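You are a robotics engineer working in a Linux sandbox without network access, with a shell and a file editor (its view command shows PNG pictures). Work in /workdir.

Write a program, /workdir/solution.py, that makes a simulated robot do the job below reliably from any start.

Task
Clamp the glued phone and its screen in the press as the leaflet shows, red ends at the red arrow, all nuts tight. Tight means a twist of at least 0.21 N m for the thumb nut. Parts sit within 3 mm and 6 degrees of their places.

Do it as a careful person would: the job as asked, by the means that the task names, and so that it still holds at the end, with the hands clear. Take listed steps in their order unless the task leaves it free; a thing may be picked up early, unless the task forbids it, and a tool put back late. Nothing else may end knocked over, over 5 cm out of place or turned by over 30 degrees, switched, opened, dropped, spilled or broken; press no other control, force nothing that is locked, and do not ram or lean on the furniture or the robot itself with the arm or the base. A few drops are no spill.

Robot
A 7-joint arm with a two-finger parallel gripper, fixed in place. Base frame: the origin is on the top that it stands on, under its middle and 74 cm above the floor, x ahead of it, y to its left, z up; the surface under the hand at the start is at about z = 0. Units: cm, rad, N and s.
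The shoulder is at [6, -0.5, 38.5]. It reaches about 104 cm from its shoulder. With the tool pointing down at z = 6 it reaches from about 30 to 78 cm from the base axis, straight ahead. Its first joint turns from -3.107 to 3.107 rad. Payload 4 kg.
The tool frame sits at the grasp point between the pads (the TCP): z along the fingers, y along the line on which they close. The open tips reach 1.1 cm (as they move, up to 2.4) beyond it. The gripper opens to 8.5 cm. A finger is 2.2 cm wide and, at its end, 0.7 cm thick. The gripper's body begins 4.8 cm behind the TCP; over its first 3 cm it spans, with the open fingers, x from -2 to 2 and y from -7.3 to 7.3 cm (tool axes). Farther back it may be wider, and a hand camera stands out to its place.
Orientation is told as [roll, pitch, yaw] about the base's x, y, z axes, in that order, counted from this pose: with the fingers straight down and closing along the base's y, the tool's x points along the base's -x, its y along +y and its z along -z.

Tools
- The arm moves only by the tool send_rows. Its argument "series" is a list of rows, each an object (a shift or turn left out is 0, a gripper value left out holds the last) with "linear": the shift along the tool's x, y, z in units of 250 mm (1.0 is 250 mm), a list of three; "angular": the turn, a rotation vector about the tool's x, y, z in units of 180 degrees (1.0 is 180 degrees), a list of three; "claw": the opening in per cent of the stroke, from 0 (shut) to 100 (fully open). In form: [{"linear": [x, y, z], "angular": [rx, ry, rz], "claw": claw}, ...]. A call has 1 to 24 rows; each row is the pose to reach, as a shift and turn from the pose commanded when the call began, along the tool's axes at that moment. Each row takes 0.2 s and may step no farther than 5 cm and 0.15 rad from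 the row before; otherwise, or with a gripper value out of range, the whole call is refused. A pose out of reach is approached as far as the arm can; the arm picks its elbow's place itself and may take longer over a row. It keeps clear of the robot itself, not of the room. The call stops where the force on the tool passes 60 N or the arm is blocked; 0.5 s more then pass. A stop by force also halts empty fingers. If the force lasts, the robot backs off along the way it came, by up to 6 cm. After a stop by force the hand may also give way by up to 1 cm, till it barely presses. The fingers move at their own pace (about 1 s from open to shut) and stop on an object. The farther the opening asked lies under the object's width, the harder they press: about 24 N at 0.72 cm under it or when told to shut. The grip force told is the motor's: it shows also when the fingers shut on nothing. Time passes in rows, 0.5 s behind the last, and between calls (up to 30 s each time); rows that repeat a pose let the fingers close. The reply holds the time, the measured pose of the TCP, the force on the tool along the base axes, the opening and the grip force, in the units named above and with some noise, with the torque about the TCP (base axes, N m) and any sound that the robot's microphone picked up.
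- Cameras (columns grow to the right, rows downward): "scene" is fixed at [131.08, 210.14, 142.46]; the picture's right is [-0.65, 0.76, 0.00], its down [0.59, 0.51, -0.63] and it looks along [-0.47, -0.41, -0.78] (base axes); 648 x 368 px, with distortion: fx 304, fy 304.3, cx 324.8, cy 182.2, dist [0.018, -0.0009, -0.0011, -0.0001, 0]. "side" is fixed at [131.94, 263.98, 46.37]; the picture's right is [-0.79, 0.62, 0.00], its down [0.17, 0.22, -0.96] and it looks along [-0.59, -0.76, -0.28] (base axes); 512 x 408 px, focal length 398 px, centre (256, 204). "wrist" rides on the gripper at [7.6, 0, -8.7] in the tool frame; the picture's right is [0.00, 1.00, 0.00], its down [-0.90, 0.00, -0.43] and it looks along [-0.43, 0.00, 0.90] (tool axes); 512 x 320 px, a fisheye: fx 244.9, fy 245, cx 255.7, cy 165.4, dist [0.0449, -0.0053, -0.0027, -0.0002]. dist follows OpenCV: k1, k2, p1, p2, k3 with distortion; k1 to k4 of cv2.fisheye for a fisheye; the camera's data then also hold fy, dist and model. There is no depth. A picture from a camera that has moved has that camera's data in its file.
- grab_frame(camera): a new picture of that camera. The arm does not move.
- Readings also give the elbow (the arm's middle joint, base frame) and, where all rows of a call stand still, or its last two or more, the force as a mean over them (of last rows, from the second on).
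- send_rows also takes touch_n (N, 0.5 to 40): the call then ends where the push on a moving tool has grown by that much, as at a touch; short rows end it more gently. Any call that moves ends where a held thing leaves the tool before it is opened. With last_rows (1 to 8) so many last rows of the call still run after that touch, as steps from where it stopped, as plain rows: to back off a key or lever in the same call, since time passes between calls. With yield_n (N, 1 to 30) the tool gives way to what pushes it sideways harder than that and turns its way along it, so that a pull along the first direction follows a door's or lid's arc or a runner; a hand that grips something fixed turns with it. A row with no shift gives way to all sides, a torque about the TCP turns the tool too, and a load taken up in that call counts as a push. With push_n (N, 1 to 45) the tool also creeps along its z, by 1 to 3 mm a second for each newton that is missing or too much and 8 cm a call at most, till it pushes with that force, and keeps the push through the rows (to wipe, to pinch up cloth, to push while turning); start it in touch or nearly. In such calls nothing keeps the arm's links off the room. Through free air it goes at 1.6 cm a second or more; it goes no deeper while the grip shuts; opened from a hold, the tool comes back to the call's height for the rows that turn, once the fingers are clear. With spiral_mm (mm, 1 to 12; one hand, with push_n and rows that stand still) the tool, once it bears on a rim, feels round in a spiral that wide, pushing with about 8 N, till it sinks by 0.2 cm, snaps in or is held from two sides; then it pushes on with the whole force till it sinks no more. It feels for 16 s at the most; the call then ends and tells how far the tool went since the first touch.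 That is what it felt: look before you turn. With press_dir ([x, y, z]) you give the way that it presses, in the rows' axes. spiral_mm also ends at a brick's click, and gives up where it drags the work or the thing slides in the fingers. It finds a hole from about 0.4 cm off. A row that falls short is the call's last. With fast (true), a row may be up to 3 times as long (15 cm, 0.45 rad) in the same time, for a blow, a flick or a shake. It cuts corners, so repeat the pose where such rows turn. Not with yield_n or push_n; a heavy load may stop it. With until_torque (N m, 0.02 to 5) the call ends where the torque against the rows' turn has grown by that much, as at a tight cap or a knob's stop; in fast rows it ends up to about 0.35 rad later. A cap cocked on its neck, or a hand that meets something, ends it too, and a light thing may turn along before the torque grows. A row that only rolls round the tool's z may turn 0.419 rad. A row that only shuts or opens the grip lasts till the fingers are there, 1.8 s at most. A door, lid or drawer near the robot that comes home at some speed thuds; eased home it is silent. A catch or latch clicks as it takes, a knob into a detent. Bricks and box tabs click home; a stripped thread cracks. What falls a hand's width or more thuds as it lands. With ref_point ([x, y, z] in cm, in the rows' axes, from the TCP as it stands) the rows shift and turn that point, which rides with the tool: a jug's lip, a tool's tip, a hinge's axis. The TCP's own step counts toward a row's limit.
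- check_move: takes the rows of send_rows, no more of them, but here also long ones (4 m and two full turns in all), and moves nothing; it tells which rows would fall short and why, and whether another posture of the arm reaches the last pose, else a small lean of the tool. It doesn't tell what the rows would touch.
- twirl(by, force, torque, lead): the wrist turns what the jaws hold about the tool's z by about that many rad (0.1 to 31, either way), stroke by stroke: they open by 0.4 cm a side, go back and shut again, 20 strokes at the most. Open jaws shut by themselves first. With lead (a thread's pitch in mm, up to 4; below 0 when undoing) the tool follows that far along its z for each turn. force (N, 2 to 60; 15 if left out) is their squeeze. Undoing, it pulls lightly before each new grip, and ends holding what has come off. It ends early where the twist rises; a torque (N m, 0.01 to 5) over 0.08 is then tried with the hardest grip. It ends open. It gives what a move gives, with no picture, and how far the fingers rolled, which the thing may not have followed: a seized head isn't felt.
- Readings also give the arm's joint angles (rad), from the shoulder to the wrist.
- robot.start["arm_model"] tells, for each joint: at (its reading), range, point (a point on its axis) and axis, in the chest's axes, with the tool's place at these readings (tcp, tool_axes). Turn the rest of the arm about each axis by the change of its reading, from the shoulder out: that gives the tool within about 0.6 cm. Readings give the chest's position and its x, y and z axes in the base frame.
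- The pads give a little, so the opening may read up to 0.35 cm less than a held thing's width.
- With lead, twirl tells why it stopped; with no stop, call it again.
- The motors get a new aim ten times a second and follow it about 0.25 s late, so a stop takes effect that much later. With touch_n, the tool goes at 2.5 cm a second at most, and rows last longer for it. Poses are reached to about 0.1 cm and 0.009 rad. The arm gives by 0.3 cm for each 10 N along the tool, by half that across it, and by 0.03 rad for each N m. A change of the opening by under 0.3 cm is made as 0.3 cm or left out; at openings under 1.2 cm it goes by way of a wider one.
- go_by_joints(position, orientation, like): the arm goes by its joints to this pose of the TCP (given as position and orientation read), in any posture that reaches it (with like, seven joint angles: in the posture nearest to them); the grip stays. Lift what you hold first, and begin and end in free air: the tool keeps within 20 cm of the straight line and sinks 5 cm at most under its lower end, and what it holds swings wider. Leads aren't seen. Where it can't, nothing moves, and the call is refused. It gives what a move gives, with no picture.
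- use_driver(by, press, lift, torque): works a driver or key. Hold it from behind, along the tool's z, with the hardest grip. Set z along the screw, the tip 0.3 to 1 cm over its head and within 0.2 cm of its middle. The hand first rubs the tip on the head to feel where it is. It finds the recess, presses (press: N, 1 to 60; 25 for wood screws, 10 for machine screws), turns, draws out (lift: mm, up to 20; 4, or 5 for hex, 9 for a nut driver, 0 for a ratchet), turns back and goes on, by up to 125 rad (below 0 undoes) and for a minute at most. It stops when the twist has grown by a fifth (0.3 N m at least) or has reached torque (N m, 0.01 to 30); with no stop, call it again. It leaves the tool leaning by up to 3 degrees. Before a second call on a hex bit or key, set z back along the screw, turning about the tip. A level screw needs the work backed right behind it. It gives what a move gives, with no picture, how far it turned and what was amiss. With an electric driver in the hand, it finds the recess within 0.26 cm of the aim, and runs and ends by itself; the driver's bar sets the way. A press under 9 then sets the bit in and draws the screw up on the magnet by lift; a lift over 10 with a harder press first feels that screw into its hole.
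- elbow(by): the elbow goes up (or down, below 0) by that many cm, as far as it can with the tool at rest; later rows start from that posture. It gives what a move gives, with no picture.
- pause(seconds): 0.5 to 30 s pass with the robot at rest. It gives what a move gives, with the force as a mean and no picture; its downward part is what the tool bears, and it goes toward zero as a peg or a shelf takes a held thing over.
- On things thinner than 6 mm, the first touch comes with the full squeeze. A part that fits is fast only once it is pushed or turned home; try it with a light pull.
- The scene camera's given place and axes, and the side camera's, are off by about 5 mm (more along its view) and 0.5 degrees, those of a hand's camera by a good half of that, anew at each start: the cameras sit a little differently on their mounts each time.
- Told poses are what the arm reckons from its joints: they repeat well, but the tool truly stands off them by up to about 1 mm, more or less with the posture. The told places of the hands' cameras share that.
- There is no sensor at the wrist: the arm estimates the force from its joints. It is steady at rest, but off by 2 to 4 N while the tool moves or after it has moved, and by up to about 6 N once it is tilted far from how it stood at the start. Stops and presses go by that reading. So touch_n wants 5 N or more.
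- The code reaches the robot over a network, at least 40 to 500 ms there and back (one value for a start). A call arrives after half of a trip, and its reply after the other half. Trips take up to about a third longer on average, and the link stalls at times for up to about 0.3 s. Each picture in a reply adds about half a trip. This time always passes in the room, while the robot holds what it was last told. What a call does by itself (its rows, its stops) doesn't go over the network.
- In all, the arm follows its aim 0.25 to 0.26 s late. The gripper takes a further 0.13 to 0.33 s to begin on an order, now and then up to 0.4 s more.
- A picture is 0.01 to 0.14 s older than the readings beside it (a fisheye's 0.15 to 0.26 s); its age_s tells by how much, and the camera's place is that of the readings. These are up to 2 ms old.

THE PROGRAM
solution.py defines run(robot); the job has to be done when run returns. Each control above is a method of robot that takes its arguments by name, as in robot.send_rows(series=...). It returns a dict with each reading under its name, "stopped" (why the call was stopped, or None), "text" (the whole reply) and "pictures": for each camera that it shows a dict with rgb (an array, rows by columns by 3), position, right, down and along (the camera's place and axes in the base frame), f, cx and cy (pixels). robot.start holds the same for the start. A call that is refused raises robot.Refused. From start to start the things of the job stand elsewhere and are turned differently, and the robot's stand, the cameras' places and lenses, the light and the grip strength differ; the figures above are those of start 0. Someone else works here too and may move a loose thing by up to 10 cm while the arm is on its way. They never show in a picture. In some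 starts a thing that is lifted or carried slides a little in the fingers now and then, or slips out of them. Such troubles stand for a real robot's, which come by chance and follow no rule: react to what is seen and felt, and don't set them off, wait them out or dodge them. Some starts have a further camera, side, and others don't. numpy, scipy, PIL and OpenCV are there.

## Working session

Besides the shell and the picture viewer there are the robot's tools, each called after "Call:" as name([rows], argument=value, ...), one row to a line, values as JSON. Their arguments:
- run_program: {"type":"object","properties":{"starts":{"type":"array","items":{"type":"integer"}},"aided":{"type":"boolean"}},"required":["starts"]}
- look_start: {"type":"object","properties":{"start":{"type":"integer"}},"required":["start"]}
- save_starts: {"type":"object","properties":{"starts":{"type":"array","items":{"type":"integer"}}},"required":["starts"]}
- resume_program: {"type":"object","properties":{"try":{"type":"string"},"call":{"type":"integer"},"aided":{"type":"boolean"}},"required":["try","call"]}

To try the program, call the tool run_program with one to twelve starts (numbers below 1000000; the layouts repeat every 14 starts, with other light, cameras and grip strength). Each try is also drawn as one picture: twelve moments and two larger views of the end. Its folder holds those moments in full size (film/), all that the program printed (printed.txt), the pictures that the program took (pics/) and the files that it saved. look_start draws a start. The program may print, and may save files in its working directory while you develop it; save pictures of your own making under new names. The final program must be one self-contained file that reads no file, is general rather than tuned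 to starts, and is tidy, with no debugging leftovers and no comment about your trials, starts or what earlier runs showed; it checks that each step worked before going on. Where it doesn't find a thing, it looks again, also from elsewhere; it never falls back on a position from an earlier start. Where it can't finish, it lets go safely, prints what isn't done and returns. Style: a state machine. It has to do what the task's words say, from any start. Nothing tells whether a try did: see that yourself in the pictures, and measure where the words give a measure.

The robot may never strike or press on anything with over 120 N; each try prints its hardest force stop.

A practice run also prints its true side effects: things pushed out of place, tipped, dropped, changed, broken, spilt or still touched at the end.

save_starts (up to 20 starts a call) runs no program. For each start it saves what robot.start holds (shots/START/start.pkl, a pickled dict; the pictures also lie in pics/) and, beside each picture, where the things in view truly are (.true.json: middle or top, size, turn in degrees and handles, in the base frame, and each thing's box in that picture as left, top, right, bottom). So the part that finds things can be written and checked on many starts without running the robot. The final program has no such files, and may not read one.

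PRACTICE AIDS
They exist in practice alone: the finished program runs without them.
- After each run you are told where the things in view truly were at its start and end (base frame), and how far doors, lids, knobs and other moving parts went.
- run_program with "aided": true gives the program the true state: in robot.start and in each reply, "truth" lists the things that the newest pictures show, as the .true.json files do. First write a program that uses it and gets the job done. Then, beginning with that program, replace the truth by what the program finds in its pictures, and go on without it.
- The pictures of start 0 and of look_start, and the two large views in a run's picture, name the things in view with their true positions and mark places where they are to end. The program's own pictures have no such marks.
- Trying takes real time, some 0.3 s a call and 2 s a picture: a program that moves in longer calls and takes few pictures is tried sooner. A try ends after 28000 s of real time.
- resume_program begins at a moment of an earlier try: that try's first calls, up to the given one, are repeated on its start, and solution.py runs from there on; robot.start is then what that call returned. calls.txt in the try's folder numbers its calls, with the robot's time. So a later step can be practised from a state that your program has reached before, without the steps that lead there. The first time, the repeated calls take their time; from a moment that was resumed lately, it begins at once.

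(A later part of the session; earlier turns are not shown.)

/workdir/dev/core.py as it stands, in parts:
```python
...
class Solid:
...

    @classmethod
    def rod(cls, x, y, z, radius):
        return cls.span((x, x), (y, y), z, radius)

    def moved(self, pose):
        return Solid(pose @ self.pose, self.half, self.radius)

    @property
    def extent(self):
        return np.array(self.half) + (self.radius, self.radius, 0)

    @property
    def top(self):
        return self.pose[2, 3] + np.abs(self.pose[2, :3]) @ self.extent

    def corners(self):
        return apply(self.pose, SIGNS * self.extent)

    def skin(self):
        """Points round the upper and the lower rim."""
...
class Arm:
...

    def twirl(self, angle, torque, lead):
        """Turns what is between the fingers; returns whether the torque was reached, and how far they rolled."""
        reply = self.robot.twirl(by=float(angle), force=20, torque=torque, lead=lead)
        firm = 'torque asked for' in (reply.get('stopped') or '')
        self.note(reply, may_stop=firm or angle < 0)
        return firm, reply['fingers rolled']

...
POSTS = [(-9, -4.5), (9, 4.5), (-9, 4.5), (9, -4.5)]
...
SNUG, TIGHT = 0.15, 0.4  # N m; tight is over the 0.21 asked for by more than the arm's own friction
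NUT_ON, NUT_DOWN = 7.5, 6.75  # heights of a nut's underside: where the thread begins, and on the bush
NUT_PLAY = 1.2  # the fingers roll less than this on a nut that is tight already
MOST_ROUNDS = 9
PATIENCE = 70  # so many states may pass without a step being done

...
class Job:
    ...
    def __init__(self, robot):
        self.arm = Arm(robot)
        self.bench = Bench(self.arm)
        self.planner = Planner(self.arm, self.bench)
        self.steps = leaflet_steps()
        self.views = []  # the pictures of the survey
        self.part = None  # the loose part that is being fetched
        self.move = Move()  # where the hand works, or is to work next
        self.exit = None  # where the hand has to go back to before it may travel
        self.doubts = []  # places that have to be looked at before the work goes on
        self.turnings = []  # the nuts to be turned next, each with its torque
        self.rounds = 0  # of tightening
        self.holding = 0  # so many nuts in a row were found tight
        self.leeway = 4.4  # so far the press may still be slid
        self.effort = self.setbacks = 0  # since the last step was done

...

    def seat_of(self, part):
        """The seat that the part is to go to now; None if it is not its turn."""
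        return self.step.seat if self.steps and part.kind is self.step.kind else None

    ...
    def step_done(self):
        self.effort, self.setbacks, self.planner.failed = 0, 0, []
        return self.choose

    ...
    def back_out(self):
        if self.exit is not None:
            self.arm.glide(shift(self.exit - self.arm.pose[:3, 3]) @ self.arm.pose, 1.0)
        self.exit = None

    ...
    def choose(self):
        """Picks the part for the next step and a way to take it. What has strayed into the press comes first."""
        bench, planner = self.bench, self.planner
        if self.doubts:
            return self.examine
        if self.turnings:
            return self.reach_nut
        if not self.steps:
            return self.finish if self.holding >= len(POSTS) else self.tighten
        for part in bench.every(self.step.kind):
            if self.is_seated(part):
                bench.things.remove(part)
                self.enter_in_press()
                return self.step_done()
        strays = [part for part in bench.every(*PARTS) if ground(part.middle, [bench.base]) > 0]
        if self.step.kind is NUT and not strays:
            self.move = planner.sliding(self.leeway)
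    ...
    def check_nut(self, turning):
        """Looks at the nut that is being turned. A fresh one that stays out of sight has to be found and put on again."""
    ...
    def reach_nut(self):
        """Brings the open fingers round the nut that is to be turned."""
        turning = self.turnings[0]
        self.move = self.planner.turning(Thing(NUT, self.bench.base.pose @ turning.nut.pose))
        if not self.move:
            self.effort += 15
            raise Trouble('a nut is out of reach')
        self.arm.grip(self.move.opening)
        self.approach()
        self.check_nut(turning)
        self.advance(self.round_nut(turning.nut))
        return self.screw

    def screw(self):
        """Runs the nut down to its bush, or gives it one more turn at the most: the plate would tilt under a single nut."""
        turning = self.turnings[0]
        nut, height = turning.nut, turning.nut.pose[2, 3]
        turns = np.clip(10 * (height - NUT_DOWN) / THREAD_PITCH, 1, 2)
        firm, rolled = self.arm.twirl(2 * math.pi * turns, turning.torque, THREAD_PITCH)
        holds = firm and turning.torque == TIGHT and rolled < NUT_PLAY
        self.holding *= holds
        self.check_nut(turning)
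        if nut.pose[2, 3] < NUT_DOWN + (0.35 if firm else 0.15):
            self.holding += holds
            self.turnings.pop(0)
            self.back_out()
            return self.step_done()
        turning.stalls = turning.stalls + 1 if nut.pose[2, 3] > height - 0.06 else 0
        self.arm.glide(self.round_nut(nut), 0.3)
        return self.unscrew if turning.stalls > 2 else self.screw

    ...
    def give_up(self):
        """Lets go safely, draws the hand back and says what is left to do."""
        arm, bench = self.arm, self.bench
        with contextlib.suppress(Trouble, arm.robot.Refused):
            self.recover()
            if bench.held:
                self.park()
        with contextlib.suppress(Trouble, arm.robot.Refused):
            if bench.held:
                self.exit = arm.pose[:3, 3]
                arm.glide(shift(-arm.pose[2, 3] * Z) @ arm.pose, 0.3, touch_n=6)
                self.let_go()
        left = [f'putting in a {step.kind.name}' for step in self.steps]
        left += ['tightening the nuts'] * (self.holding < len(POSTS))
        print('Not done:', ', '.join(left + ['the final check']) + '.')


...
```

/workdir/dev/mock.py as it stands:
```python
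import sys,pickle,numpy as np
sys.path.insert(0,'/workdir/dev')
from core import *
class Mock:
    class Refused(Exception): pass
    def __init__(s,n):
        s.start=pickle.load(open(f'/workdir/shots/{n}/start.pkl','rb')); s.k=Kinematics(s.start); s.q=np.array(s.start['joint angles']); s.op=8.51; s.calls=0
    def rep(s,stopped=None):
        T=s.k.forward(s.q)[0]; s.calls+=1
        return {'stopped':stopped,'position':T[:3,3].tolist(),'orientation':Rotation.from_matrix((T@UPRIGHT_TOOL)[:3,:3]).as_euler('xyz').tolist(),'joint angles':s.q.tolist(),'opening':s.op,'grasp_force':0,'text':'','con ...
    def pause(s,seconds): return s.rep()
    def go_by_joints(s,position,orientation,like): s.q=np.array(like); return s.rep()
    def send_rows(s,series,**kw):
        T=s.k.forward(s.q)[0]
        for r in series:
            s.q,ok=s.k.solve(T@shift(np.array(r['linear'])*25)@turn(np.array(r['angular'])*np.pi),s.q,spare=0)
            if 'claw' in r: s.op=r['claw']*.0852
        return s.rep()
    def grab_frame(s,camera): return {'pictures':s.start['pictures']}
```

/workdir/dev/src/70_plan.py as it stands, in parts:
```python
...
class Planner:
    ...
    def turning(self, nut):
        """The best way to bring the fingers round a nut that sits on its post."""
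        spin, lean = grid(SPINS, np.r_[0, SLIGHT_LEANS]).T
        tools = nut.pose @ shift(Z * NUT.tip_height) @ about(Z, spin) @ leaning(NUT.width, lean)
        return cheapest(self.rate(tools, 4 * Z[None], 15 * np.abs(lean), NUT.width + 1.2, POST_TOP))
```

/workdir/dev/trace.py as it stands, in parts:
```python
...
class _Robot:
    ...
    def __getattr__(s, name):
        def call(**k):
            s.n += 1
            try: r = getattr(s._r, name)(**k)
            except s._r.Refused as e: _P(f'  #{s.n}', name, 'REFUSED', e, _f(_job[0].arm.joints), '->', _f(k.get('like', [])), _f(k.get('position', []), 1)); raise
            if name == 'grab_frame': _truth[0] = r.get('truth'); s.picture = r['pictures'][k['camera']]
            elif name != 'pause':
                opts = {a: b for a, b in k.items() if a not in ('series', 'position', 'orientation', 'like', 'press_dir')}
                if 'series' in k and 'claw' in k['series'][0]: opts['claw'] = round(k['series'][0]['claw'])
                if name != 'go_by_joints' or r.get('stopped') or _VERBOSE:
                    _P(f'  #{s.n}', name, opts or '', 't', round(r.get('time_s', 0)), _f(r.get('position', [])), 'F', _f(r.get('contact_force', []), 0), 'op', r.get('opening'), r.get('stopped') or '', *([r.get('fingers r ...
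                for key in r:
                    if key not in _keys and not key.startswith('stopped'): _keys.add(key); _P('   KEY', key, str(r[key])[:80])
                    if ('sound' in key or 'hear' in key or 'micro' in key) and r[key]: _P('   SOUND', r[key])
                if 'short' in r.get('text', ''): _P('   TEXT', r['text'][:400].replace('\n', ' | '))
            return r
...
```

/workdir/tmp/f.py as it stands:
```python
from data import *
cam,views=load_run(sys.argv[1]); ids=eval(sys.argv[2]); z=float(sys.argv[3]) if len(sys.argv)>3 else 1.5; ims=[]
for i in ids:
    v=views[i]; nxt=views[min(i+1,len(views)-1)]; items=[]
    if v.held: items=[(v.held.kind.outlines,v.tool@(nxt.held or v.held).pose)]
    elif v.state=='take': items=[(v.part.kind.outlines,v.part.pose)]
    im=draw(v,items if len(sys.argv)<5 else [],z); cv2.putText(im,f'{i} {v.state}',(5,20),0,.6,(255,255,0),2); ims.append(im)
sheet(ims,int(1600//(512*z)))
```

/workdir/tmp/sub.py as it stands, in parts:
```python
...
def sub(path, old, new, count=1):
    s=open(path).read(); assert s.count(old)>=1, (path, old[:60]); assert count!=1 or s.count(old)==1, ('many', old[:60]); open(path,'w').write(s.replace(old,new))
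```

```bash
cd /workdir; cp -r dev/src dev/src_ctx7; cat > tmp/e1.py <<'E'
exec(open('tmp/sub.py').read())
sub(J,'''NUT_PLAY = 1.2  # the fingers roll less than this on a nut that is tight already
MOST_ROUNDS = 9
''','''LEAST_ROUNDS, MOST_ROUNDS = 3, 8  # of tightening: each nut that is tightened eases its neighbours
''')
sub(J,'''        self.holding = 0  # so many nuts in a row were found tight
''','''        self.holding = 0  # so many nuts in a row have stood the twist without giving
''')
sub(J,'''    def seat_of(self, part):''','''    @property
    def is_tight(self):
        return self.rounds >= LEAST_ROUNDS and self.holding >= len(POSTS) and not self.turnings

    def seat_of(self, part):''')
sub(J,"self.finish if self.holding >= len(POSTS) else","self.finish if self.is_tight else")
sub(J,"['tightening the nuts'] * (self.holding < len(POSTS))","['tightening the nuts'] * (not self.is_tight)")
sub(J,'''        """Runs the nut down to its bush, or gives it one more turn at the most: the plate would tilt under a single nut."""
''','''        """Runs the nut down to its bush, or gives it one more turn at the most: the plate would tilt under a single nut.

        A nut that is down and gives no more either takes the torque or lets the hardest grip slip, which is as much.
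        """
''')
sub(J,'''        holds = firm and turning.torque == TIGHT and rolled < NUT_PLAY
        self.holding *= holds
        self.check_nut(turning)
        if nut.pose[2, 3] < NUT_DOWN + (0.35 if firm else 0.15):
            self.holding += holds
            self.turnings.pop(0)
            self.back_out()
            return self.step_done()
        turning.stalls = turning.stalls + 1 if nut.pose[2, 3] > height - 0.06 else 0
''','''        self.check_nut(turning)
        gives = rolled > math.pi and nut.pose[2, 3] < height - 0.07
        if gives or turning.torque == SNUG:
            self.holding = 0
        if nut.pose[2, 3] < NUT_DOWN + (0.15 if gives and not firm else 0.35):
            self.holding += not gives and turning.torque == TIGHT
            self.turnings.pop(0)
            self.back_out()
            return self.step_done()
        turning.stalls = 0 if gives else turning.stalls + 1
''')
sub(R if 'def twirl' in open(R).read() else A,"force=20, torque","force=60, torque")
sub(TR,"r.get('fingers rolled'), r.get('strokes'),","r.get('fingers rolled'), r.get('strokes'),") 
sub(TR,"'op', r.get('opening'),","'g', r.get('grasp_force'), 'op', r.get('opening'),")
E
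python3 tmp/e1.py; cat tmp/sub.py; grep -n "force=" dev/src/*.py; nproc; cat dev/src/70_plan.py
```

```text
A='dev/src/30_arm.py'; P='dev/src/70_plan.py'; B='dev/src/60_bench.py'; T='dev/src/55_things.py'; J='dev/src/80_job.py'; R='dev/src/20_robot.py'; TR='dev/trace.py'
def sub(path, old, new, count=1):
    s=open(path).read(); assert s.count(old)>=1, (path, old[:60]); assert count!=1 or s.count(old)==1, ('many', old[:60]); open(path,'w').write(s.replace(old,new))
dev/src/30_arm.py:81:        reply = self.robot.twirl(by=float(angle), force=60, torque=torque, lead=lead)
2
# ---------------------------------------------------------------------------- choosing grasps

LEANS = np.radians(np.arange(-60, 61, 12))
SLIGHT_LEANS = np.radians([-8, -6, -4, -2, 2, 4, 6, 8])  # for a nut whose post the upright hand does not reach
LOOK_BACK = 11  # so far before a grasp the hand stops for its first picture
OPEN_BY = (1.9, 0.9)  # so much wider than a part the fingers open: where there is room, and where there is not
RELEASE_BY = 0.9
HOOK_GAP = 2.0  # so far behind a pad's edge the finger tips come down to hook it
UPRIGHT_REACH = (25.0, 71.0)  # between these distances from the shoulder the upright hand has room to turn a nut
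PARKING_COST, TOWING_COST = 10.0, 28.0
HANDY = 48  # the arm works best this far from its shoulder


def ways_out(tools):
    """Straight ways to a part and away with it: between the hand's axis and the vertical, or bent away from the stand."""
    back = -tools[:, :3, 2]
    places, plate = tools[:, :2, 3], STAND[0].corners()[:, :2]
    away = np.c_[unit(places - np.clip(places, plate.min(0) + 2, plate.max(0) - 2)), np.zeros(len(tools))]
    return LOOK_BACK * unit(np.array([unit(back + Z), back, unit(back + Z) + 0.5 * away, back + 0.5 * away]))


def leaning(opening, leans):
    """Tool poses whose fingers close on the z axis with their lowest corner at z = 0."""
    across = -1.1 * np.clip(leans / 0.8, -1, 1)
    rise = (1.1 - np.abs(across)) * np.abs(np.sin(leans))
    tips = np.outer(across, X) + tip_reach(opening) * Z
    return shift(np.outer(rise, Z)) @ DOWNWARD @ about(Y, leans) @ shift(-tips)


def grasps(thing):
    """Tool poses that grip the thing as it lies, and how awkward each is."""
    kind, stance = thing.kind, thing.pose @ shift(Z * thing.kind.tip_height)
    spins, offsets, leans = SPINS, (0,), np.r_[LEANS, SLIGHT_LEANS] if kind is NUT else LEANS
    if kind in FLATS:
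        spins, offsets, leans = (0, math.pi), (0, -1.5, 1.5, -3, 3, -4.5, 4.5), LEANS[1:-1]
    elif thing.is_lying:
        stance = level(*thing.middle[:2], thing.underside + 0.15, math.atan2(thing.pose[1, 2], thing.pose[0, 2]))
        spins, offsets = (0, math.pi), (0.7, 0, -0.7) if kind is PEG else (0, -0.4, 0.4)
    spin, offset, lean = grid(spins, offsets, leans).T
    tools = stance @ shift(np.outer(offset, X)) @ about(Z, spin) @ leaning(kind.width, lean)
    return tools, 0.6 * np.abs(offset - offsets[0]) + 3 * lean ** 2


@dataclass
class Move:
    """A tool pose to work at, the way from there to where the hand comes from, and the posture at that place."""
    cost: float = np.inf
    tool: np.ndarray = None
    way: np.ndarray = None
    joints: np.ndarray = None
    opening: float = 0.0
    pull: np.ndarray = None  # for drawing a part along
    presses: bool = False  # whether the finger tips bear on its top for that

    def __bool__(self):
        return self.tool is not None


def cheapest(moves):
    return min(moves, key=lambda move: move.cost, default=Move())


class Planner:
    """Weighs up the ways to take a part and to set it down."""

    def __init__(self, arm, bench):
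        self.arm, self.bench = arm, bench
        self.failed = []  # tool poses at which the work went wrong

    def rate(self, tools, ways, extra, opening, floor, thing=None):
        """Those of the tool poses that the hand can get to on one of the ways, the cheapest first.

        The finger tips may go down to the floor, and so are not kept off what lies lower. The thing
        is what they go for: it is not in their way, but has to get clear of the stand itself.
        """
        kinematics, spare = self.arm.kinematics, 0.05 if thing else 0.02  # a part that is still to be measured needs leeway
        extra = extra + np.zeros(len(tools))
        for tool in self.failed:
            extra += 4 * (norm(tools[:, :3, 3] - tool[:3, 3]) + 3 * norm(rotation_of(invert(tool) @ tools)) < 1.4)
        space = Space(kinematics, [solid for solid in self.bench.obstacles(thing) if solid.top > floor + 0.3], opening)
        index = np.flatnonzero(np.isfinite(extra) & (hand_height(tools, opening) > floor + 1.2) & (tools[:, 2, 2] < -0.4))
        if not len(index):
            return []
        joints, costs = self.arm.postures(tools[index], space, spare)
        moves, left = [], np.isfinite(costs)
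        for number, way in enumerate(np.broadcast_to(ways, (len(ways), len(tools), 3))[:, index]):
            chosen = np.flatnonzero(left)
            if not len(chosen):
                break
            shifts = shift(np.multiply.outer((0, 0.12, 0.3, 0.45, 0.65, 1), way[chosen]))
            gap = np.min([space.hand_gap(moved @ tools[index[chosen]], 2.0) for moved in shifts], axis=0)
            if thing and opening:
                gap = np.minimum(gap, STAND[0].distance(apply(shifts, thing.solids[0].skin())).min((0, 2), initial=2.0))
            starts, reached = kinematics.solve(shifts[-1] @ tools[index[chosen]], joints[chosen], 6, spare)
            fine = reached & is_usable(starts) & (gap > 0.2) & (space.arm_gap(starts) > 0.5)
            total = costs[chosen] + extra[index[chosen]] + 2 * np.maximum(0, 1.5 - gap) ** 2 + 0.1 * number
            moves += [Move(total[i], tools[index[chosen[i]]], way[chosen[i]], starts[i], opening) for i in np.flatnonzero(fine)]
            left[chosen[fine & (gap > 1)]] = False
        return sorted(moves, key=lambda move: move.cost)

    def placing(self, held, goals, height, drop, extra=0.0, thing=None):
        """The best way to set the held part down on one of the goals, coming from where its underside is that high.

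        Where the hand would else get too low, the part may be let go above the goal by up to the drop.
        """
        kind, opening = held.kind, held.kind.width + RELEASE_BY
        tools, floor = goals @ invert(held.pose), Thing(kind, goals[0]).underside
        lowest = np.minimum(apply(tools, finger_tips(kind.width))[..., 2].min(1) + 0.1, hand_height(tools, opening) - 1.3)
        lifts = np.maximum(floor - lowest, 0)
        extra = extra + 3 * tilt_of(tools) ** 2 + np.where(lifts < drop, 2 * lifts, np.inf)
        ways = np.outer(height - floor - lifts, Z)[None]
        return cheapest(self.rate(shift(np.outer(lifts, Z)) @ tools, ways, extra, opening, floor, thing))

    def seating(self, held, seat, thing=None):
        """The best way to bring the held part to its seat. A nut needs a hand that is about upright, to be turned."""
        goals = alike(held.kind, self.bench.base.pose @ seat)
        tilts = tilt_of(goals @ invert(held.pose)) * (held.kind is NUT)
        extra = np.where(tilts < 0.17, 15 * tilts, np.inf)
        return self.placing(held, goals, POST_TOP + 1.6, 1.2 if held.kind is BUSH else 0.3, extra, thing)

    def parking(self, held, seat):
        """The best way to set the held part down on a free spot of the table, from where it can be taken to its seat.

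        A round part that cannot be stood up is laid down with its top toward the robot.
        """
        kind, table = held.kind, self.bench.table
        radius, azimuth = grid(np.arange(34, 73, 2), np.arange(-1.8, 1.8, 0.05)).T
        spots = self.arm.kinematics.shoulder * (1, 1, 0) + radius[:, None] * about(Z, azimuth)[:, :3, 0]
        stances, (length, width, _) = shift(spots)[:, None] @ about(Z, SPINS), kind.body[0].extent
        thirds = apply(stances, np.outer((-2 / 3, 0, 2 / 3), length * X) + 0.5 * Z)
        room = np.min([solid.distance(thirds).min(-1) for solid in self.bench.obstacles()], axis=0)
        edge = (table.extent[:2] - np.abs(apply(invert(table.pose), thirds)[..., :2])).min((2, 3))
        room = np.minimum(room, edge - 3) - max(math.hypot(length / 3, width), 2.5)
        costs = 0.04 * norm(spots - self.arm.pose[:3, 3])[:, None] + np.where(room > 0.8, 0.4 * np.maximum(0, 4 - room), np.inf)
        best = Move()
        for _ in range(12):
            index = costs.min(1).argmin()
            if costs[index].min() >= best.cost or best.cost < PARKING_COST:
                break
            choices, extra = [stances[index]], costs[index]
            if kind.is_round:
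                standing = Thing(kind, shift(spots[index]))
                lying = [standing.toppled(azimuth[index] + math.pi + swing).pose for swing in (-0.6, -0.3, 0, 0.3, 0.6)]
                choices, extra = [alike(kind, standing.pose), alike(kind, lying)], extra.min()
            move = next(filter(None, (self.placing(held, goals, HEADROOM + 2.2, 2.0, extra) for goals in choices)), Move())
            if move:
                move.cost = move.cost / 3 + min(self.picking(Thing(kind, move.tool @ held.pose).on_table(), seat).cost, 40)
            best = cheapest([best, move])
            costs[norm(spots - spots[index]) < 6] = np.inf
        return best

    def sunk(self, points):
        """How far the deepest of the points lies under the table, or under a low thing on it."""
        return (ground(points, self.bench.every(BASE, TRAY, RACK)) - points[..., 2]).max(-1)

    def picks(self, thing, without):
        """The ways to grip the thing, the cheapest first."""
        (tools, awkward), width, moves = grasps(thing), thing.kind.width, []
        allowed = 0.2 + max(self.sunk(thing.solids[0].skin()), 0)  # a rough pose may itself be too low
        for spare, extra in zip(OPEN_BY, (0, 1.5)):
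            if cheapest(moves).cost > extra:
                stubbing = np.maximum(self.sunk(apply(tools, np.r_[finger_tips(width + spare), finger_tips(width)])) - allowed, 0)
                moves += self.rate(tools, ways_out(tools), awkward + extra + 100 * stubbing, width + spare, thing.underside, without)
        return sorted(moves, key=lambda move: move.cost)

    def picking(self, thing, seat):
        """The best way to take the thing, counting what it then costs to seat it or, failing that, to park it."""
        best, weighed = Move(), []
        for pick in self.picks(thing, thing):
            held = Thing(thing.kind, invert(pick.tool) @ thing.pose)
            axis = held.pose[:3, 2] if thing.kind.is_round else held.pose[:3]
            if pick.cost < best.cost and not any(np.allclose(axis, other, atol=0.01) for other in weighed):
                weighed.append(axis)
                if seat is not None:
                    upright = abs(held.pose[2, 2]) if thing.kind in (BUSH, NUT) else -held.pose[2, 2]
                    stays_lying = thing.kind.is_round and upright < 0.55
                    pick.cost += min(self.seating(held, seat, thing).cost, PARKING_COST + 6 * stays_lying)
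                best = cheapest([best, pick])
        return best

    def first_to_pull(self, moves, pull, floor, thing=None):
        """The first of these moves from which the hand can go on along the pull."""
        for move in moves[:6]:
            along = shift(np.outer((0.33, 0.67, 1), pull)) @ move.tool
            if len(self.rate(along, move.way[None], 0, move.opening, floor, thing)) == 3:
                move.pull = pull
                return move
        return Move()

    def tows(self, thing):
        """Places for the shut finger tips and pulls that draw a flat thing along, the most promising first.

        The tips press on its top. A pad would then take the tray along, so it is rather hooked behind an edge.
        """
        trays, body, options = self.bench.every(TRAY), thing.kind.body[0], []
        solids = [STAND[1]] + solids_of([other for other in self.bench.others(thing) if other not in trays])
        alongs = (-2.4, 0, 4) if thing.kind is PHONE else (-4.4, 0, 4.4)
        for along, side, heading, length in grid(alongs, (0, -1, 1) if thing.kind is PAD else (0,), SPINS[::2], (4.5, 8)):
            spot = np.array([along, side * body.half[1] - 0.7 * (thing.kind is PHONE), body.top])  # clear of the phone's glue
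            pull, outward = length * about(Z, heading)[:3, 0], side * thing.pose[:3, 1]
            if side and outward @ pull > -0.75 * length:
                continue
            poses = thing.towed(spot, pull)
            rims = apply(poses[1:], body.skin()[:64]).reshape(-1, 3)
            room = min(min(solid.distance(rims * (1, 1, 0) + Z).min() for solid in solids), 2)
            if room < 0.3 or self.bench.table.distance(rims * (1, 1, 0)).max() > 0.1:
                continue
            track = apply(poses, [spot])[:, 0]
            if side:
                track, pull = track + HOOK_GAP * outward - 0.75 * Z, pull * (1 + 1.2 / length)
                risk = 100 * max(self.sunk(np.r_[track, track - HOOK_GAP * outward]) + 0.1, 0)
            else:
                backing = ground(track, trays)
                risk = 15 * np.ptp(backing) + (thing.kind is PAD) * (3 + 1.5 * length * backing.any())
            end = Thing(thing.kind, Thing(thing.kind, poses[-1]).resting(trays))
            risk += 3 * max(self.sunk(rims), 0) + 30 * max(tilt_of(end.pose) - tilt_of(thing.pose), 0)
            cost = min(cheapest(self.picks(end, thing)).cost, 20) + 0.2 * abs(self.arm.radius(end.middle) - HANDY) + 0.2 * length
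            options.append((cost + risk - room, track[0], pull, not side))
        return [option[1:] for option in sorted(options, key=lambda option: option[0])]

    def towing(self, thing):
        """The best way to draw a flat thing, with the shut finger tips, to where it can be taken."""
        spin, lean = grid(SPINS, LEANS).T
        for place, pull, presses in self.tows(thing):
            tools, floor = shift(place) @ about(Z, spin) @ leaning(0, lean), min(thing.underside, place[2] - 0.2)
            moves = self.rate(tools, ways_out(tools), 3 * lean ** 2, 0, floor, thing if presses else None)
            if move := self.first_to_pull(moves, pull, floor, thing):
                move.presses = presses
                return move
        return Move()

    def nudging(self, thing):
        """The best way to get the finger tips round a round thing, however it lies, and slide it into the open."""
        floor = thing.underside
        opening = 2 * norm(np.vstack([solid.skin() for solid in thing.solids]) - thing.middle).max() + 0.7
        spin, aside, lean = grid(SPINS, (0, -0.7, 0.7), LEANS[1:-1]).T
        tools = level(*thing.middle[:2], floor + 0.2, 0) @ about(Z, spin) @ shift(np.outer(aside, X)) @ leaning(thing.kind.width, lean)
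        moves = self.rate(tools, ways_out(tools), 3 * lean ** 2 + np.abs(aside), opening, floor, thing)
        pulls = 3.5 * about(Z, SPINS)[:, :3, 0]
        solids = [solid for solid in self.bench.obstacles(thing) if solid.top > floor + 0.3]
        room = np.min([solid.distance(thing.middle + np.multiply.outer((0.4, 1), pulls)) for solid in solids], axis=0).sum(0)
        return next(filter(None, (self.first_to_pull(moves, pull, floor, thing) for pull in pulls[np.argsort(-room)[:8]])), Move())

    def sliding(self, leeway):
        """The best way to slide the press, by its plate's knob, to where the upright hand reaches all the posts, if it does not."""
        base = self.bench.base
        heading, length = grid(SPINS, np.linspace(0, leeway, 7)).T
        pulls = length[:, None] * about(Z, heading)[:, :3, 0]
        radii = self.arm.radius(apply(shift(pulls) @ base.pose, np.c_[POSTS, np.zeros(4)]))
        margin = np.minimum(radii - UPRIGHT_REACH[0], UPRIGHT_REACH[1] - radii).min(1)
        if margin[0] > -0.2:
            return Move()
        board, solids = base.solids[0], [STAND[1]] + solids_of([thing for thing in self.bench.things if thing is not base])
        rims = np.vstack([solid.skin() for solid in solids]) * (1, 1, 0) + 0.5 * Z
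        room = np.min([board.distance(rims - pulls[:, None]).min(1)]
                      + [solid.distance(board.skin() + pulls[:, None]).min(1) for solid in solids], axis=0)
        costs = np.where((margin > 0) & (room > 0.3), 0.2 * length - 2 * margin.clip(max=1) - room.clip(max=2.5), np.inf)
        if not np.isfinite(costs.min()):
            return Move()
        tools, awkward = grasps(Thing(PLATE, base.pose @ self.bench.in_press(PLATE)[0].pose))
        moves = self.rate(tools, LOOK_BACK * Z[None], awkward, PLATE.width + OPEN_BY[0], POST_TOP)
        return self.first_to_pull(moves, pulls[costs.argmin()], POST_TOP)

    def turning(self, nut):
        """The best way to bring the fingers round a nut that sits on its post."""
        spin, lean = grid(SPINS, np.r_[0, SLIGHT_LEANS]).T
        tools = nut.pose @ shift(Z * NUT.tip_height) @ about(Z, spin) @ leaning(NUT.width, lean)
        return cheapest(self.rate(tools, 4 * Z[None], 15 * np.abs(lean), NUT.width + 1.2, POST_TOP))
```

```bash
cd /workdir; ./py tmp/h.py 021_start23 020_start23 | cut -c1-260; cat tmp/t14.py; cat tmp/h.py
```

```text
021_start23
   4 survey [71.5, 44.8, 0.6] -151.0
  drag 33 pad [81.8, 40.0, 1.5] 104 tilt 8
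   34 examine [70.3, 44.5, 0.6] -153.0
  drag 37 pad [75.1, 36.4, 1.1] 108 tilt 7
   39 examine [67.0, 43.9, 0.6] -159.0
020_start23
   4 survey [71.5, 44.8, 0.6] -151.0
  drag 11 pad [63.2, -3.1, -0.1] 52 tilt 2
  drag 36 pad [81.9, 40.0, 1.3] 104 tilt 8
  drag 40 pad [78.7, 38.8, 1.3] 122 tilt 9
   41 examine [69.0, 45.3, 0.6] -153.0
   61 examine [68.7, 45.0, 0.6] -153.0
from data import *
from mock import Mock
import time,sys
K=KINDS
for n in eval(sys.argv[1]):
    arm=Arm(Mock(n)); b=Bench(arm); b.table,b.walls,th=pickle.load(open(f'/workdir/tmp/bench{n}.pkl','rb')); b.things=[Thing(K[k],p) for k,p in th]; pl=Planner(arm,b); t0=time.time(); out=[]
    for t in b.things:
        if t.kind in FLATS: t.pose=t.resting(b.every(TRAY))
    for st in leaflet_steps():
        kind,seat=st.kind,st.seat
        if not b.every(kind): continue
        t=min(b.every(kind),key=lambda t:abs(np.hypot(t.pose[0,3]-6,t.pose[1,3])-48))
        if len(sys.argv)<3 or kind in FLATS:
          for rep in range(3):
            m=pl.picking(t,seat); r=np.hypot(t.pose[0,3]-6,t.pose[1,3])
            if m.tool is None:
                t1=time.time(); m=pl.towing(t) if kind in FLATS else m
                if m.tool is None: out.append(f'{kind.name} r{r:.0f} NOPICK'); break
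                spot_=apply(invert(t.pose),[m.tool[:3,3]+2.39*m.tool[:3,2]])[0]; spot_[1]=np.clip(spot_[1],-2.9,2.9)
                out.append(f'{kind.name} at {f(t.middle,1)} yaw {np.degrees(yaw_of(t.pose)):.0f} tilt {np.degrees(tilt_of(t.pose)):.0f} {["hook","tow"][m.presses]} {f(spot_,1)} by {f(m.pull,1)} l{np.degrees(tilt_of(m.tool)):.0f} ({time.time()-t1:.0f}s)')
                t.pose=t.towed(spot_,m.pull)[-1]; t.pose=t.resting(b.every(TRAY))
            else:
                held=Thing(kind,invert(m.tool)@t.pose); s=pl.seating(held,seat,t); o=''
                if s.cost>10: o=' park' if np.isfinite(pl.parking(held,seat).cost) else ' NOPARK'
                if o or m.cost>3 or rep or kind is NUT and tilt_of(m.tool)>.01: out.append(f'{kind.name} r{r:.0f} l{np.degrees(tilt_of(m.tool)):.0f} c{m.cost:.0f}{o}')
                break
        b.things.remove(t); b.seated.append(Thing(kind,seat@shift(Z*(-1.1 if kind is NUT else 0))))
    print('L',n,'; '.join(out),f'{time.time()-t0:.0f}s',flush=True)
from data import *
for run in sys.argv[1:]:
    cam,views=load_run(run+'/../'+run) if 0 else load_run(run); print(run); last=None; state=None
    for i,v in enumerate(views):
        if v.state=='drag': print('  drag',i,v.part.kind.name,f(v.part.middle,1),round(np.degrees(yaw_of(v.part.pose))),'tilt',round(np.degrees(tilt_of(v.part.pose))))
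        for t in v.truth or []:
            if t['name']=='stacking board' and (last is None or norm(np.array(t['centre'])-last)>0.3): last=np.array(t['centre']); print('  ',i,v.state,t['centre'],t['yaw'])
```

```bash
cd /workdir; ./py tmp/f.py 021_start23 "[32,33,35,37,39,41]" 1; cat tmp/f.py | tail -3; ./lg 021_start23 "DRAG" "^TAKE" | head -50; sed -n '/^class Thing/,$p' dev/src/55_things.py
```

```text
    elif v.state=='take': items=[(v.part.kind.outlines,v.part.pose)]
    im=draw(v,items if len(sys.argv)<5 else [],z); cv2.putText(im,f'{i} {v.state}',(5,20),0,.6,(255,255,0),2); ims.append(im)
sheet(ims,int(1600//(512*z)))
DRAG #136 pad left 1 (288s)
  #137  {'claw': 0} t 326 [42.05,28.92,11.89] F [2,0,-2] op 0.0 
  fit pad v33x1 s=0.66 d=[0.02,-0.06,-0.13] r=[0.5,1.8,-0.2] z=0.84 err [-0.03,-0.06,-0.07] yaw -0.2 tilt 10.0/8
  fit pad v33x1 s=0.61 d=[0.01,0.09,0] r=[0,0,0.1] z=0.91 err [-0.05,0.03,0] yaw -0.2 tilt 7.9/8
  fit pad v33x1 s=0.64 d=[-0.02,-0.02,0] r=[-0.4,1.1,0.2] z=0.90 err [-0.05,0.01,0] yaw -0.2 tilt 8.2/8
  fit pad v33x1 s=0.61 d=[0.01,0.02,0] r=[0,0,0.2] z=0.91 err [-0.05,0.03,0.01] yaw -0.2 tilt 8.0/8
  #143  {t10} t 337 [85.48,40.9,4.58] F [-1,1,1] op 0.0 
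  #144  {t10} t 339 [85.94,41.01,3.57] F [1,0,0] op 0.0 
  #145  {'claw': 0} t 340 [85.92,41.01,3.53] F [1,0,0] op 0.0 
  #146  {t10} t 344 [77.97,36.46,3.7] F [0,1,2] op 0.0 
  #147  {'claw': 0} t 345 [77.98,36.49,3.68] F [-1,1,1] op 0.0 
  #148   t 347 [78.04,36.56,4.76] F [0,0,-1] op 0.0 
  #149   t 349 [74.6,35.47,13.92] F [0,1,0] op 0.0 
CHOOSE #149 pad left 1 (309s)
  move cost 1.9 at [85.9,41,3.5] lean 36 q [0.5,1.3,0,0.7,0.3,0.6,-0.5] pull [-8,-4.6,0]
EXAMINE #149 pad left 1 (309s)
  things [('pad',[75.1,36.4,1.1],7,'err [0.02,0.01,-0.25] yaw 0.0 tilt 7.0/8')]
  missing {} walls 3
CHOOSE #160 pad left 1 (323s)
  move cost 0.8 at [79.4,37.8,3.5] lean 24 q [0.5,1.2,0,0.8,0.2,0.8,-0.3] pull [-4.9,-2.8,0]
DRAG #160 pad left 1 (345s)
  #161  {'claw': 0} t 393 [74.28,31.92,15.67] F [-1,3,1] op 0.0 
  fit pad v37x1 s=0.82 d=[-0.05,0.04,0.12] r=[-1.5,-1.1,0] z=0.68 err [-0.04,0.06,-0.13] yaw 0.1 tilt 5.3/8
  fit pad v37x1 s=0.82 d=[0.01,-0.01,0] r=[0,0,-0.1] z=0.88 err [0,0.03,0.08] yaw -0.1 tilt 7.9/8
  fit pad v37x1 s=0.82 d=[0,0,-0.08] r=[-0.3,-1,-0.1] z=0.80 err [-0.01,0.03,0] yaw -0.0 tilt 7.1/8
  fit pad v37x1 s=0.82 d=[0,0,0] r=[0,0,0] z=0.88 err [0,0.03,0.08] yaw -0.1 tilt 7.9/8
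  #166  {t10} t 405 [79.19,37.69,4.63] F [0,0,0] op 0.0 
  #167  {t10} t 407 [79.45,37.8,3.72] F [0,1,-1] op 0.0 
  #168  {'claw': 0} t 408 [79.46,37.81,3.74] F [0,2,-1] op 0.0 
  #169  {t10} t 411 [74.51,34.97,3.85] F [2,1,1] op 0.0 
  #170  {'claw': 0} t 412 [74.49,34.98,3.83] F [1,1,0] op 0.0 
  #171   t 413 [74.46,34.97,4.82] F [-1,2,0] op 0.0 
  #172   t 415 [72.2,34.32,14.23] F [-2,1,1] op 0.0 
CHOOSE #172 pad left 1 (370s)
  move cost 0.8 at [79.4,37.8,3.5] lean 24 q [0.5,1.2,0,0.8,0.2,0.8,-0.3] pull [-4.9,-2.8,0]
EXAMINE #172 pad left 1 (370s)
  things [('pad',[71.2,34.8,1.2],8,'err [0,-0.08,-0.12] yaw -0.3 tilt 7.9/7')]
  missing {} walls 3
CHOOSE #183 pad left 1 (384s)
  move cost 0.2 at [71.2,34.6,2.8] lean 8 q [0.4,1.3,0,0.4,-0.1,1.4,1.4] 
TAKE #183 pad left 1 (384s)
class Thing:
    kind: Kind
    pose: np.ndarray

    @property
    def solids(self):
        return [solid.moved(self.pose) for solid in self.kind.body]

    @property
    def middle(self):
        return apply(self.pose, [self.kind.middle])[0]

    @property
    def is_lying(self):
        return self.kind.is_round and tilt_of(self.pose) > 0.8

    @property
    def underside(self):
        return self.middle[2] - (self.kind.width / 2 if self.is_lying else self.kind.middle[2])

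    @property
    def slack(self):
        """How far a rough pose may be off, in the base's axes."""
        if self.is_lying:
            return 1, 1, 0.3, 0.05, 0.05, 0.3
        if self.kind in FLATS + (PLATE,):
            return 1, 1, 0.8, 0.15, 0.15, 0.1
        return 1, 1, 0.05 if self.underside < 0.3 else 0.3, 0, 0, 0.1

    def has_colour(self, colour, point):
        """Whether the thing shows that colour at about that point, seen from above."""
        local = apply(invert(self.pose), [point])[0] if not self.is_lying else point - self.middle
        return any(name == colour and norm(marks - local[:2]).min() < 0.9 for name, marks in self.kind.pattern)

    def measured(self, views, blockers, reach):
        """The thing as the pictures show it, and how well they bear that out."""
        def fitted(thing):
            pose, support = fit(self.kind.outlines, thing.pose, views, self.slack, blockers, reach, shift(thing.middle))
            return Thing(self.kind, pose), support

        results = [fitted(self)]
        if self.kind is PEG and self.is_lying:
            results.append(fitted(Thing(PEG, results[0][0].pose @ PEG_END_FOR_END)))
        return max(results, key=lambda result: result[1])

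    def resting(self, beneath):
        """The pose in which a flat thing would come to rest here, on what is beneath it."""
        stance = level(*self.pose[:2, 3], 0, yaw_of(self.pose))
        spots = grid(*(np.linspace(0.1 - half, half - 0.1, 41) for half in self.kind.body[0].half[:2]), [1])
        slope_x, slope_y, height = linprog(Z, -spots, -ground(apply(stance, spots), beneath), bounds=(None, None)).x
        return stance @ shift(height * Z) @ turn([slope_y, -slope_x, 0])

    def on_table(self):
        return Thing(self.kind, shift(-self.underside * Z) @ self.pose)

    def towed(self, spot, pull):
        """The poses that a flat thing passes through when that spot on it is drawn along; the rest trails behind."""
        poses, step, spread = [self.pose], pull / 8, norm(self.kind.body[0].extent) ** 2 / 3
        for _ in range(8):
            point = apply(poses[-1], [spot])[0]
            lever = (point - poses[-1][:3, 3]) * (1, 1, 0)
            swing = about(Z, np.cross(lever, step)[2] / (lever @ lever + spread))
            poses.append(shift(point + step) @ swing @ shift(-point) @ poses[-1])
        return np.array(poses)

    def lies_at(self, pose):
        """Whether the thing lies as it would in that pose."""
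        off = self.middle - Thing(self.kind, pose).middle
        turns = rotation_of(invert(alike(self.kind, pose)) @ self.pose) * (1, 1, not self.kind.is_round)
        return norm(off[:2]) < 0.27 and abs(off[2]) < 0.35 and norm(turns).min() < 0.07

    def toppled(self, yaw):
        """A round thing that stands here, laid on its side with its top pointing that way."""
        x, y, floor = self.pose[:3, 3]
        return Thing(self.kind, level(x, y, floor + self.kind.width / 2, yaw) @ about(Y, math.pi / 2) @ shift(-self.kind.middle))


def alike(kind, poses):
    """All the poses in which the kind lies as it does in those given."""
    variants = about(Z, SPINS if kind.is_round else np.arange(kind.looks_alike) * math.pi)
    if kind in (BUSH, NUT):
        variants = np.r_[variants, variants @ shift(2 * kind.middle) @ about(X, math.pi)]
    return (np.reshape(poses, (-1, 1, 4, 4)) @ variants).reshape(-1, 4, 4)


def solids_of(things):
    return [solid for thing in things for solid in thing.solids]


def ground(points, things):
    """The height of the broad things that lie at the points, 0 on the bare table."""
    heights = np.zeros(points.shape[:-1])
    for solid in solids_of(things):
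        if solid.extent[:2].min() > 2 and tilt_of(solid.pose) < 0.3:
            column = Solid(level(*solid.pose[:3, 3], yaw_of(solid.pose)), (*solid.half[:2], 100), solid.radius)
            heights = np.maximum(heights, (column.distance(points) < 0) * (solid.pose[2, 3] + solid.half[2]))
    return heights


def spot(kind, views, area, blockers, beneath=()):
    """Things at the rough poses where the kind's pattern shows in the area, with its score, the likeliest first."""
    cell = 0.4
    axes = [np.arange(-half, half, cell) for half in area.half[:2]]
    places = apply(area.pose, grid(*axes, [0])) * (1, 1, 0)
    places[:, 2] = ground(places, beneath)
    points = places + kind.pattern_height * Z
    maps, total = {name.strip('-'): 0 for name, _ in kind.pattern}, 1e-9
    for view in views:
        rays = view.eye[:3, 3] - points
        weight, pixels = view.shows(points, blockers) * rays[:, 2].clip(0) / norm(rays) ** 3, view.pixels(points)
        maps = {name: values + weight * sample(view.shades[name], pixels) for name, values in maps.items()}
        total += weight
    maps = {name: (values / total).reshape(len(axes[0]), -1).astype(np.float32) for name, values in maps.items()}
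    yaws = np.arange(0, 2 * math.pi / kind.looks_alike, 0.09) if kind.looks_alike else [0.0]
    best, best_yaw = np.zeros((2, len(axes[0]), len(axes[1])), np.float32)
    for yaw in yaws:
        score = 1
        for name, marks in kind.pattern:
            cells = np.round(marks @ about(Z, yaw)[:2, :2].T / cell).astype(int)
            radius = np.abs(cells).max()
            kernel = np.zeros((2 * radius + 1,) * 2, np.float32)
            np.add.at(kernel, tuple((cells + radius).T), 1 / len(cells))
            share = cv2.filter2D(maps[name.strip('-')], -1, kernel)
            score = score * (1 - share if name[0] == '-' else share)
        best_yaw[score > best], best = yaw, np.maximum(best, score)
    peaks = np.flatnonzero((best > 0.08) & (best >= cv2.dilate(best, np.ones((5, 5)))))
    return [(Thing(kind, level(*places[peak], yaw_of(area.pose) + best_yaw.flat[peak])), best.flat[peak])
            for peak in sorted(peaks, key=lambda peak: -best.flat[peak])]


def locate(kind, views, area, blockers, others, fallen=False):
    """The things of a kind that the pictures show in the area, apart from the others, the surest first.

    Fallen things may lie on their side and on top of the others.
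    """
    def is_other(rough):
        if not fallen:
            return kind.is_round and ground(rough.middle, others) > 0
        return kind.is_round and any(other.has_colour(kind.pattern[0][0], rough.middle) for other in others)

    candidates = []
    roughs = [(rough, score) for rough, score in spot(kind, views, area, blockers, others * fallen) if not is_other(rough)]
    for rough, score in roughs[:2 * kind.count + 3]:
        near = sorted(views, key=lambda view: norm(view.eye[:3, 3] - rough.middle) + 200 * ~view.shows(rough.middle, blockers))[:4]
        thing, support = rough.measured(near, blockers, 0.8 if kind.is_round else 1.5)
        if kind.is_round and support < 0.9 and fallen:
            lying, other = max((rough.toppled(yaw).measured(near, blockers, 0.8) for yaw in SPINS[:12:2]), key=lambda pair: pair[1])
            if other > support + 0.1:
                thing, support = lying, other
        if support > (0.5 if kind in PARTS else 0.3):
            candidates.append((score * support, thing))
    found = [other for other in others if other.kind is kind]
    known = len(found)
    for _, thing in sorted(candidates, key=lambda pair: -pair[0]):
        if all(norm(thing.middle - other.middle) > max(0.9 * kind.width, 1) for other in found):
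            found.append(thing)
    return found[known:]
```

View /workdir/tmp/o.png

```text
The path /workdir/tmp/o.png does not exist. Please provide a valid path.
```

```bash
cd /workdir; grep -n "def sheet" -A8 dev/data.py; sed -n '1,/^class Thing/p' dev/src/55_things.py
```

```text
13:def sheet(ims,nc,path='/workdir/tmp/a.png'):
14-    ims=[np.clip(i,0,255).astype(np.uint8) for i in ims]; ims=[np.dstack([i]*3) if i.ndim==2 else i for i in ims]
15-    h=max(i.shape[0] for i in ims); w=max(i.shape[1] for i in ims)
16-    ims=[np.pad(i,((0,h-i.shape[0]),(0,w-i.shape[1]),(0,0))) for i in ims]
17-    while len(ims)%nc: ims.append(np.zeros_like(ims[0]))
18-    cv2.imwrite(path,np.vstack([np.hstack(ims[k:k+nc]) for k in range(0,len(ims),nc)])[...,::-1])
19-def load_close(folder,names,opening=8.5):
20-    views=[];cam=None;truth=[]
21-    for n in names:
# ---------------------------------------------------------------------------- the things

def patch(x, y):
    return grid(*(np.arange(low, high + 0.01, 0.4) for low, high in (x, y)))


def ring(radius):
    return radius * about(Z, np.arange(12) * math.pi / 6)[:, :2, 0]


def border(x, y):
    return np.r_[patch((-x, x), (y, y)), patch((-x, x), (-y, -y)), patch((x, x), (-y, y)), patch((-x, -x), (-y, y))]


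def slab(length, width, z, rounding=0.0):
    x, y = length / 2 - rounding, width / 2 - rounding
    return Solid.span((-x, x), (-y, y), z, rounding)


def disc(diameter, z, x=0.0, y=0.0):
    return Solid.rod(x, y, z, diameter / 2)


@dataclass(eq=False)
class Kind:
    """A kind of thing, in a frame at the middle of its underside. Red ends point along -x."""
    name: str
    body: list
    outlines: list
    pattern: list  # colours, or with '-' their absence, that show from above at these places
    pattern_height: float
    looks_alike: int = 1  # in so many positions of a full turn; 0 for round things
    count: int = 1
    width: float = 0.0  # between the fingers
    tip_height: float = 0.0  # of the finger tips over the underside

    @property
    def is_round(self):
        return self.looks_alike == 0

    @property
    def middle(self):
        return self.body[0].pose[:3, 3]

    @property
    def opaque(self):
        return self.body[1:] if self is PLATE else self.body


HOLES = [(-6.99, 0), (6.99, 0), (-4, -3.73), (4, 3.73), (-4, 3.73), (4, -3.73)]
POSTS = [(-9, -4.5), (9, 4.5), (-9, 4.5), (9, -4.5)]
BASE_TOP, POST_TOP = 1.4, 8.2

BASE = Kind(
    'base', [slab(21, 12.4, (0, BASE_TOP))] + [disc(0.8, (BASE_TOP, POST_TOP), *post) for post in POSTS],
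    [Outline.around(PALER, slab(21, 12.4, (BASE_TOP,) * 2)),
     Outline(np.array([(-9.9, 0, BASE_TOP), (-8.1, 1.45, BASE_TOP), (-8.1, -1.45, BASE_TOP)]), REDDER)]
    + [Outline.around(DARKER, disc(0.85, (BASE_TOP,) * 2, *hole)) for hole in HOLES],
    [('pale', border(9.6, 5.2)), ('red', patch((-9.4, -8.2), (-0.8, 0.8))), ('-pale', border(11.8, 7.4))], BASE_TOP)
PEG = Kind(
    'peg', [disc(1.4, (1, 3.3)), disc(0.8, (0, 3.8))],
    [Outline.around(PEG_BLUE, disc(1.4, (1, 3.2)), disc(0.8, (3.8, 3.8)))],
    [('blue', ring(0.3)), ('-blue', ring(2.6))], 2.2,
    looks_alike=0, count=6, width=1.4, tip_height=1.6)
PAD = Kind(
    'pad', [slab(12.3, 5.8, (0, 1))],
    [Outline.around(PAD_GREEN, slab(12.3, 5.8, (0, 1), 0.8))],
    [('green', border(5.2, 2)), ('-green', border(7.2, 4))], 1.5,
    looks_alike=2, count=2, width=5.8, tip_height=0.2)
PHONE = Kind(
    'phone', [slab(12.38, 5.86, (0, 0.7))],
    [Outline.around(DARKER, slab(11.62, 5.04, (0.7, 0.7), 0.55)),
     Outline.around(REDDER, Solid.span((-5.81, -4), (-2.45, 2.45), (0.6, 0.6))),
     Outline.around((0.3, 0.3, 0), Solid.span((-3.16, 4.73), (-2.42, 1.01), (0.6, 0.6)))],
    [('red', patch((-5.2, -4.8), (-1.6, 1.6))), ('pale', patch((-2, 3.6), (-1.6, 0))), ('dark', patch((-3.6, 5.2), (1.8, 1.8)))], 1.5,
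    width=5.86, tip_height=0.12)
SCREEN = Kind(
    'screen', [slab(12.38, 5.86, (0, 0.25))],
    [Outline.around(DARKER, slab(12.38, 5.86, (0, 0.25), 0.8)),
     Outline.around(REDDER, Solid.span((-5.88, -4.52), (-1.67, 1.67), (0.25, 0.25)))],
    [('red', patch((-5.4, -5), (-1.2, 1.2))), ('navy', patch((-3.2, 0), (-2, 2))), ('navy', patch((0.4, 5.2), (-2, 2)))], 1.3,
    width=5.86, tip_height=-0.06)
PLATE = Kind(
    'plate', [slab(20.6, 11.6, (0, 1)), disc(3.2, (1, 3.8))],
    [Outline.around(BLUER, slab(20.6, 11.6, (0, 1))), Outline.around(DARKER, disc(3.2, (2, 3.8)))],
    [('pale', border(9.2, 4.8)), ('dark', ring(0.5)), ('-pale', border(11.6, 7))], 1.5,
    looks_alike=2, width=3.2, tip_height=1.7)
BUSH = Kind(
    'bush', [disc(2, (0, 1.4))],
    [Outline.around(BUSH_RED, disc(2, (0, 1.4)))],
    [('red', ring(0.6)), ('-red', ring(2))], 1.0,
    looks_alike=0, count=4, width=2.0, tip_height=0.3)
NUT = Kind(
    'nut', [disc(3, (0, 1.5))],
    [Outline.around(None, disc(2.98, (1.5, 1.5))), Outline.around(DARKER, disc(0.85, (1.5, 1.5)))],
    [('brass', ring(1)), ('-brass', ring(2.6))], 1.3,
    looks_alike=0, count=4, width=3.0, tip_height=0.3)
CARTON = Kind(
    'carton', [slab(20, 13, (0, 9))],
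    [Outline.around(PALER, slab(20, 13, (9, 9)))],
    [('pale', patch((-8.8, -3.2), (-5.2, 5.2))), ('pale', patch((3.2, 8.8), (-5.2, 5.2))), ('brass', patch((-0.4, 0.4), (-5.6, 5.6)))], 9,
    looks_alike=2)
RACK = Kind(
    'rack', [slab(11.8, 7.3, (0, 1.5))],
    [Outline.around(PALER, slab(11.8, 7.3, (1.5, 1.5)))],
    [('pale', border(5.2, 2.8)), ('wood', border(7.2, 4.8))], 1.5,
    looks_alike=2)
RISERS = [Solid.span(sorted((2 * x, 13.4 * x)), sorted((2 * y, 7 * y)), (0.6, 1.2)) for x in (-1, 1) for y in (-1, 1)]
TRAY = Kind(
    'tray', [slab(29.4, 16.4, (0, 0.6))] + RISERS,
    [Outline.around(BLUER, slab(29.4, 16.4, (0, 0.6)))],
    [('-wood', border(13.6, 7.2)), ('navy', border(11, 4.4)), ('wood', border(16, 9.6))], 0.6,
    looks_alike=2)
BOARD = shift([0, -9.6, 0.45]) @ about(X, math.pi / 3)
LEAFLET = Kind(
    'leaflet', [Solid.span((-21, 21), (0, 30), (-0.5, 0)).moved(BOARD), Solid.span((-21, 21), (-9.6, 9.6), (0, 1))],
    [Outline.around(BLUER, Solid.span((-21, 21), (0, 29.7), (0, 0)).moved(BOARD))],
    [('pale', patch((x - 6, x + 6), (-8.8, -2))) for x in (-13, 0, 13)] + [('wood', patch((-20, 20), (-13, -10.6)))]
    + [('wood', patch((x - 1.2, x + 1.2), (-12, -8.4))) for x in (-23.2, 23.2)], 1.0)


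FLATS = (PAD, PHONE, SCREEN)
FIXTURES = (LEAFLET, CARTON, BASE, TRAY, RACK)
PARTS = (PLATE, PAD, PHONE, SCREEN, NUT, BUSH, PEG)
SPINS = np.arange(24) * math.pi / 12
PEG_END_FOR_END = shift(4.72 * Z) @ about(X, math.pi)


@dataclass(eq=False)
class Thing:
```

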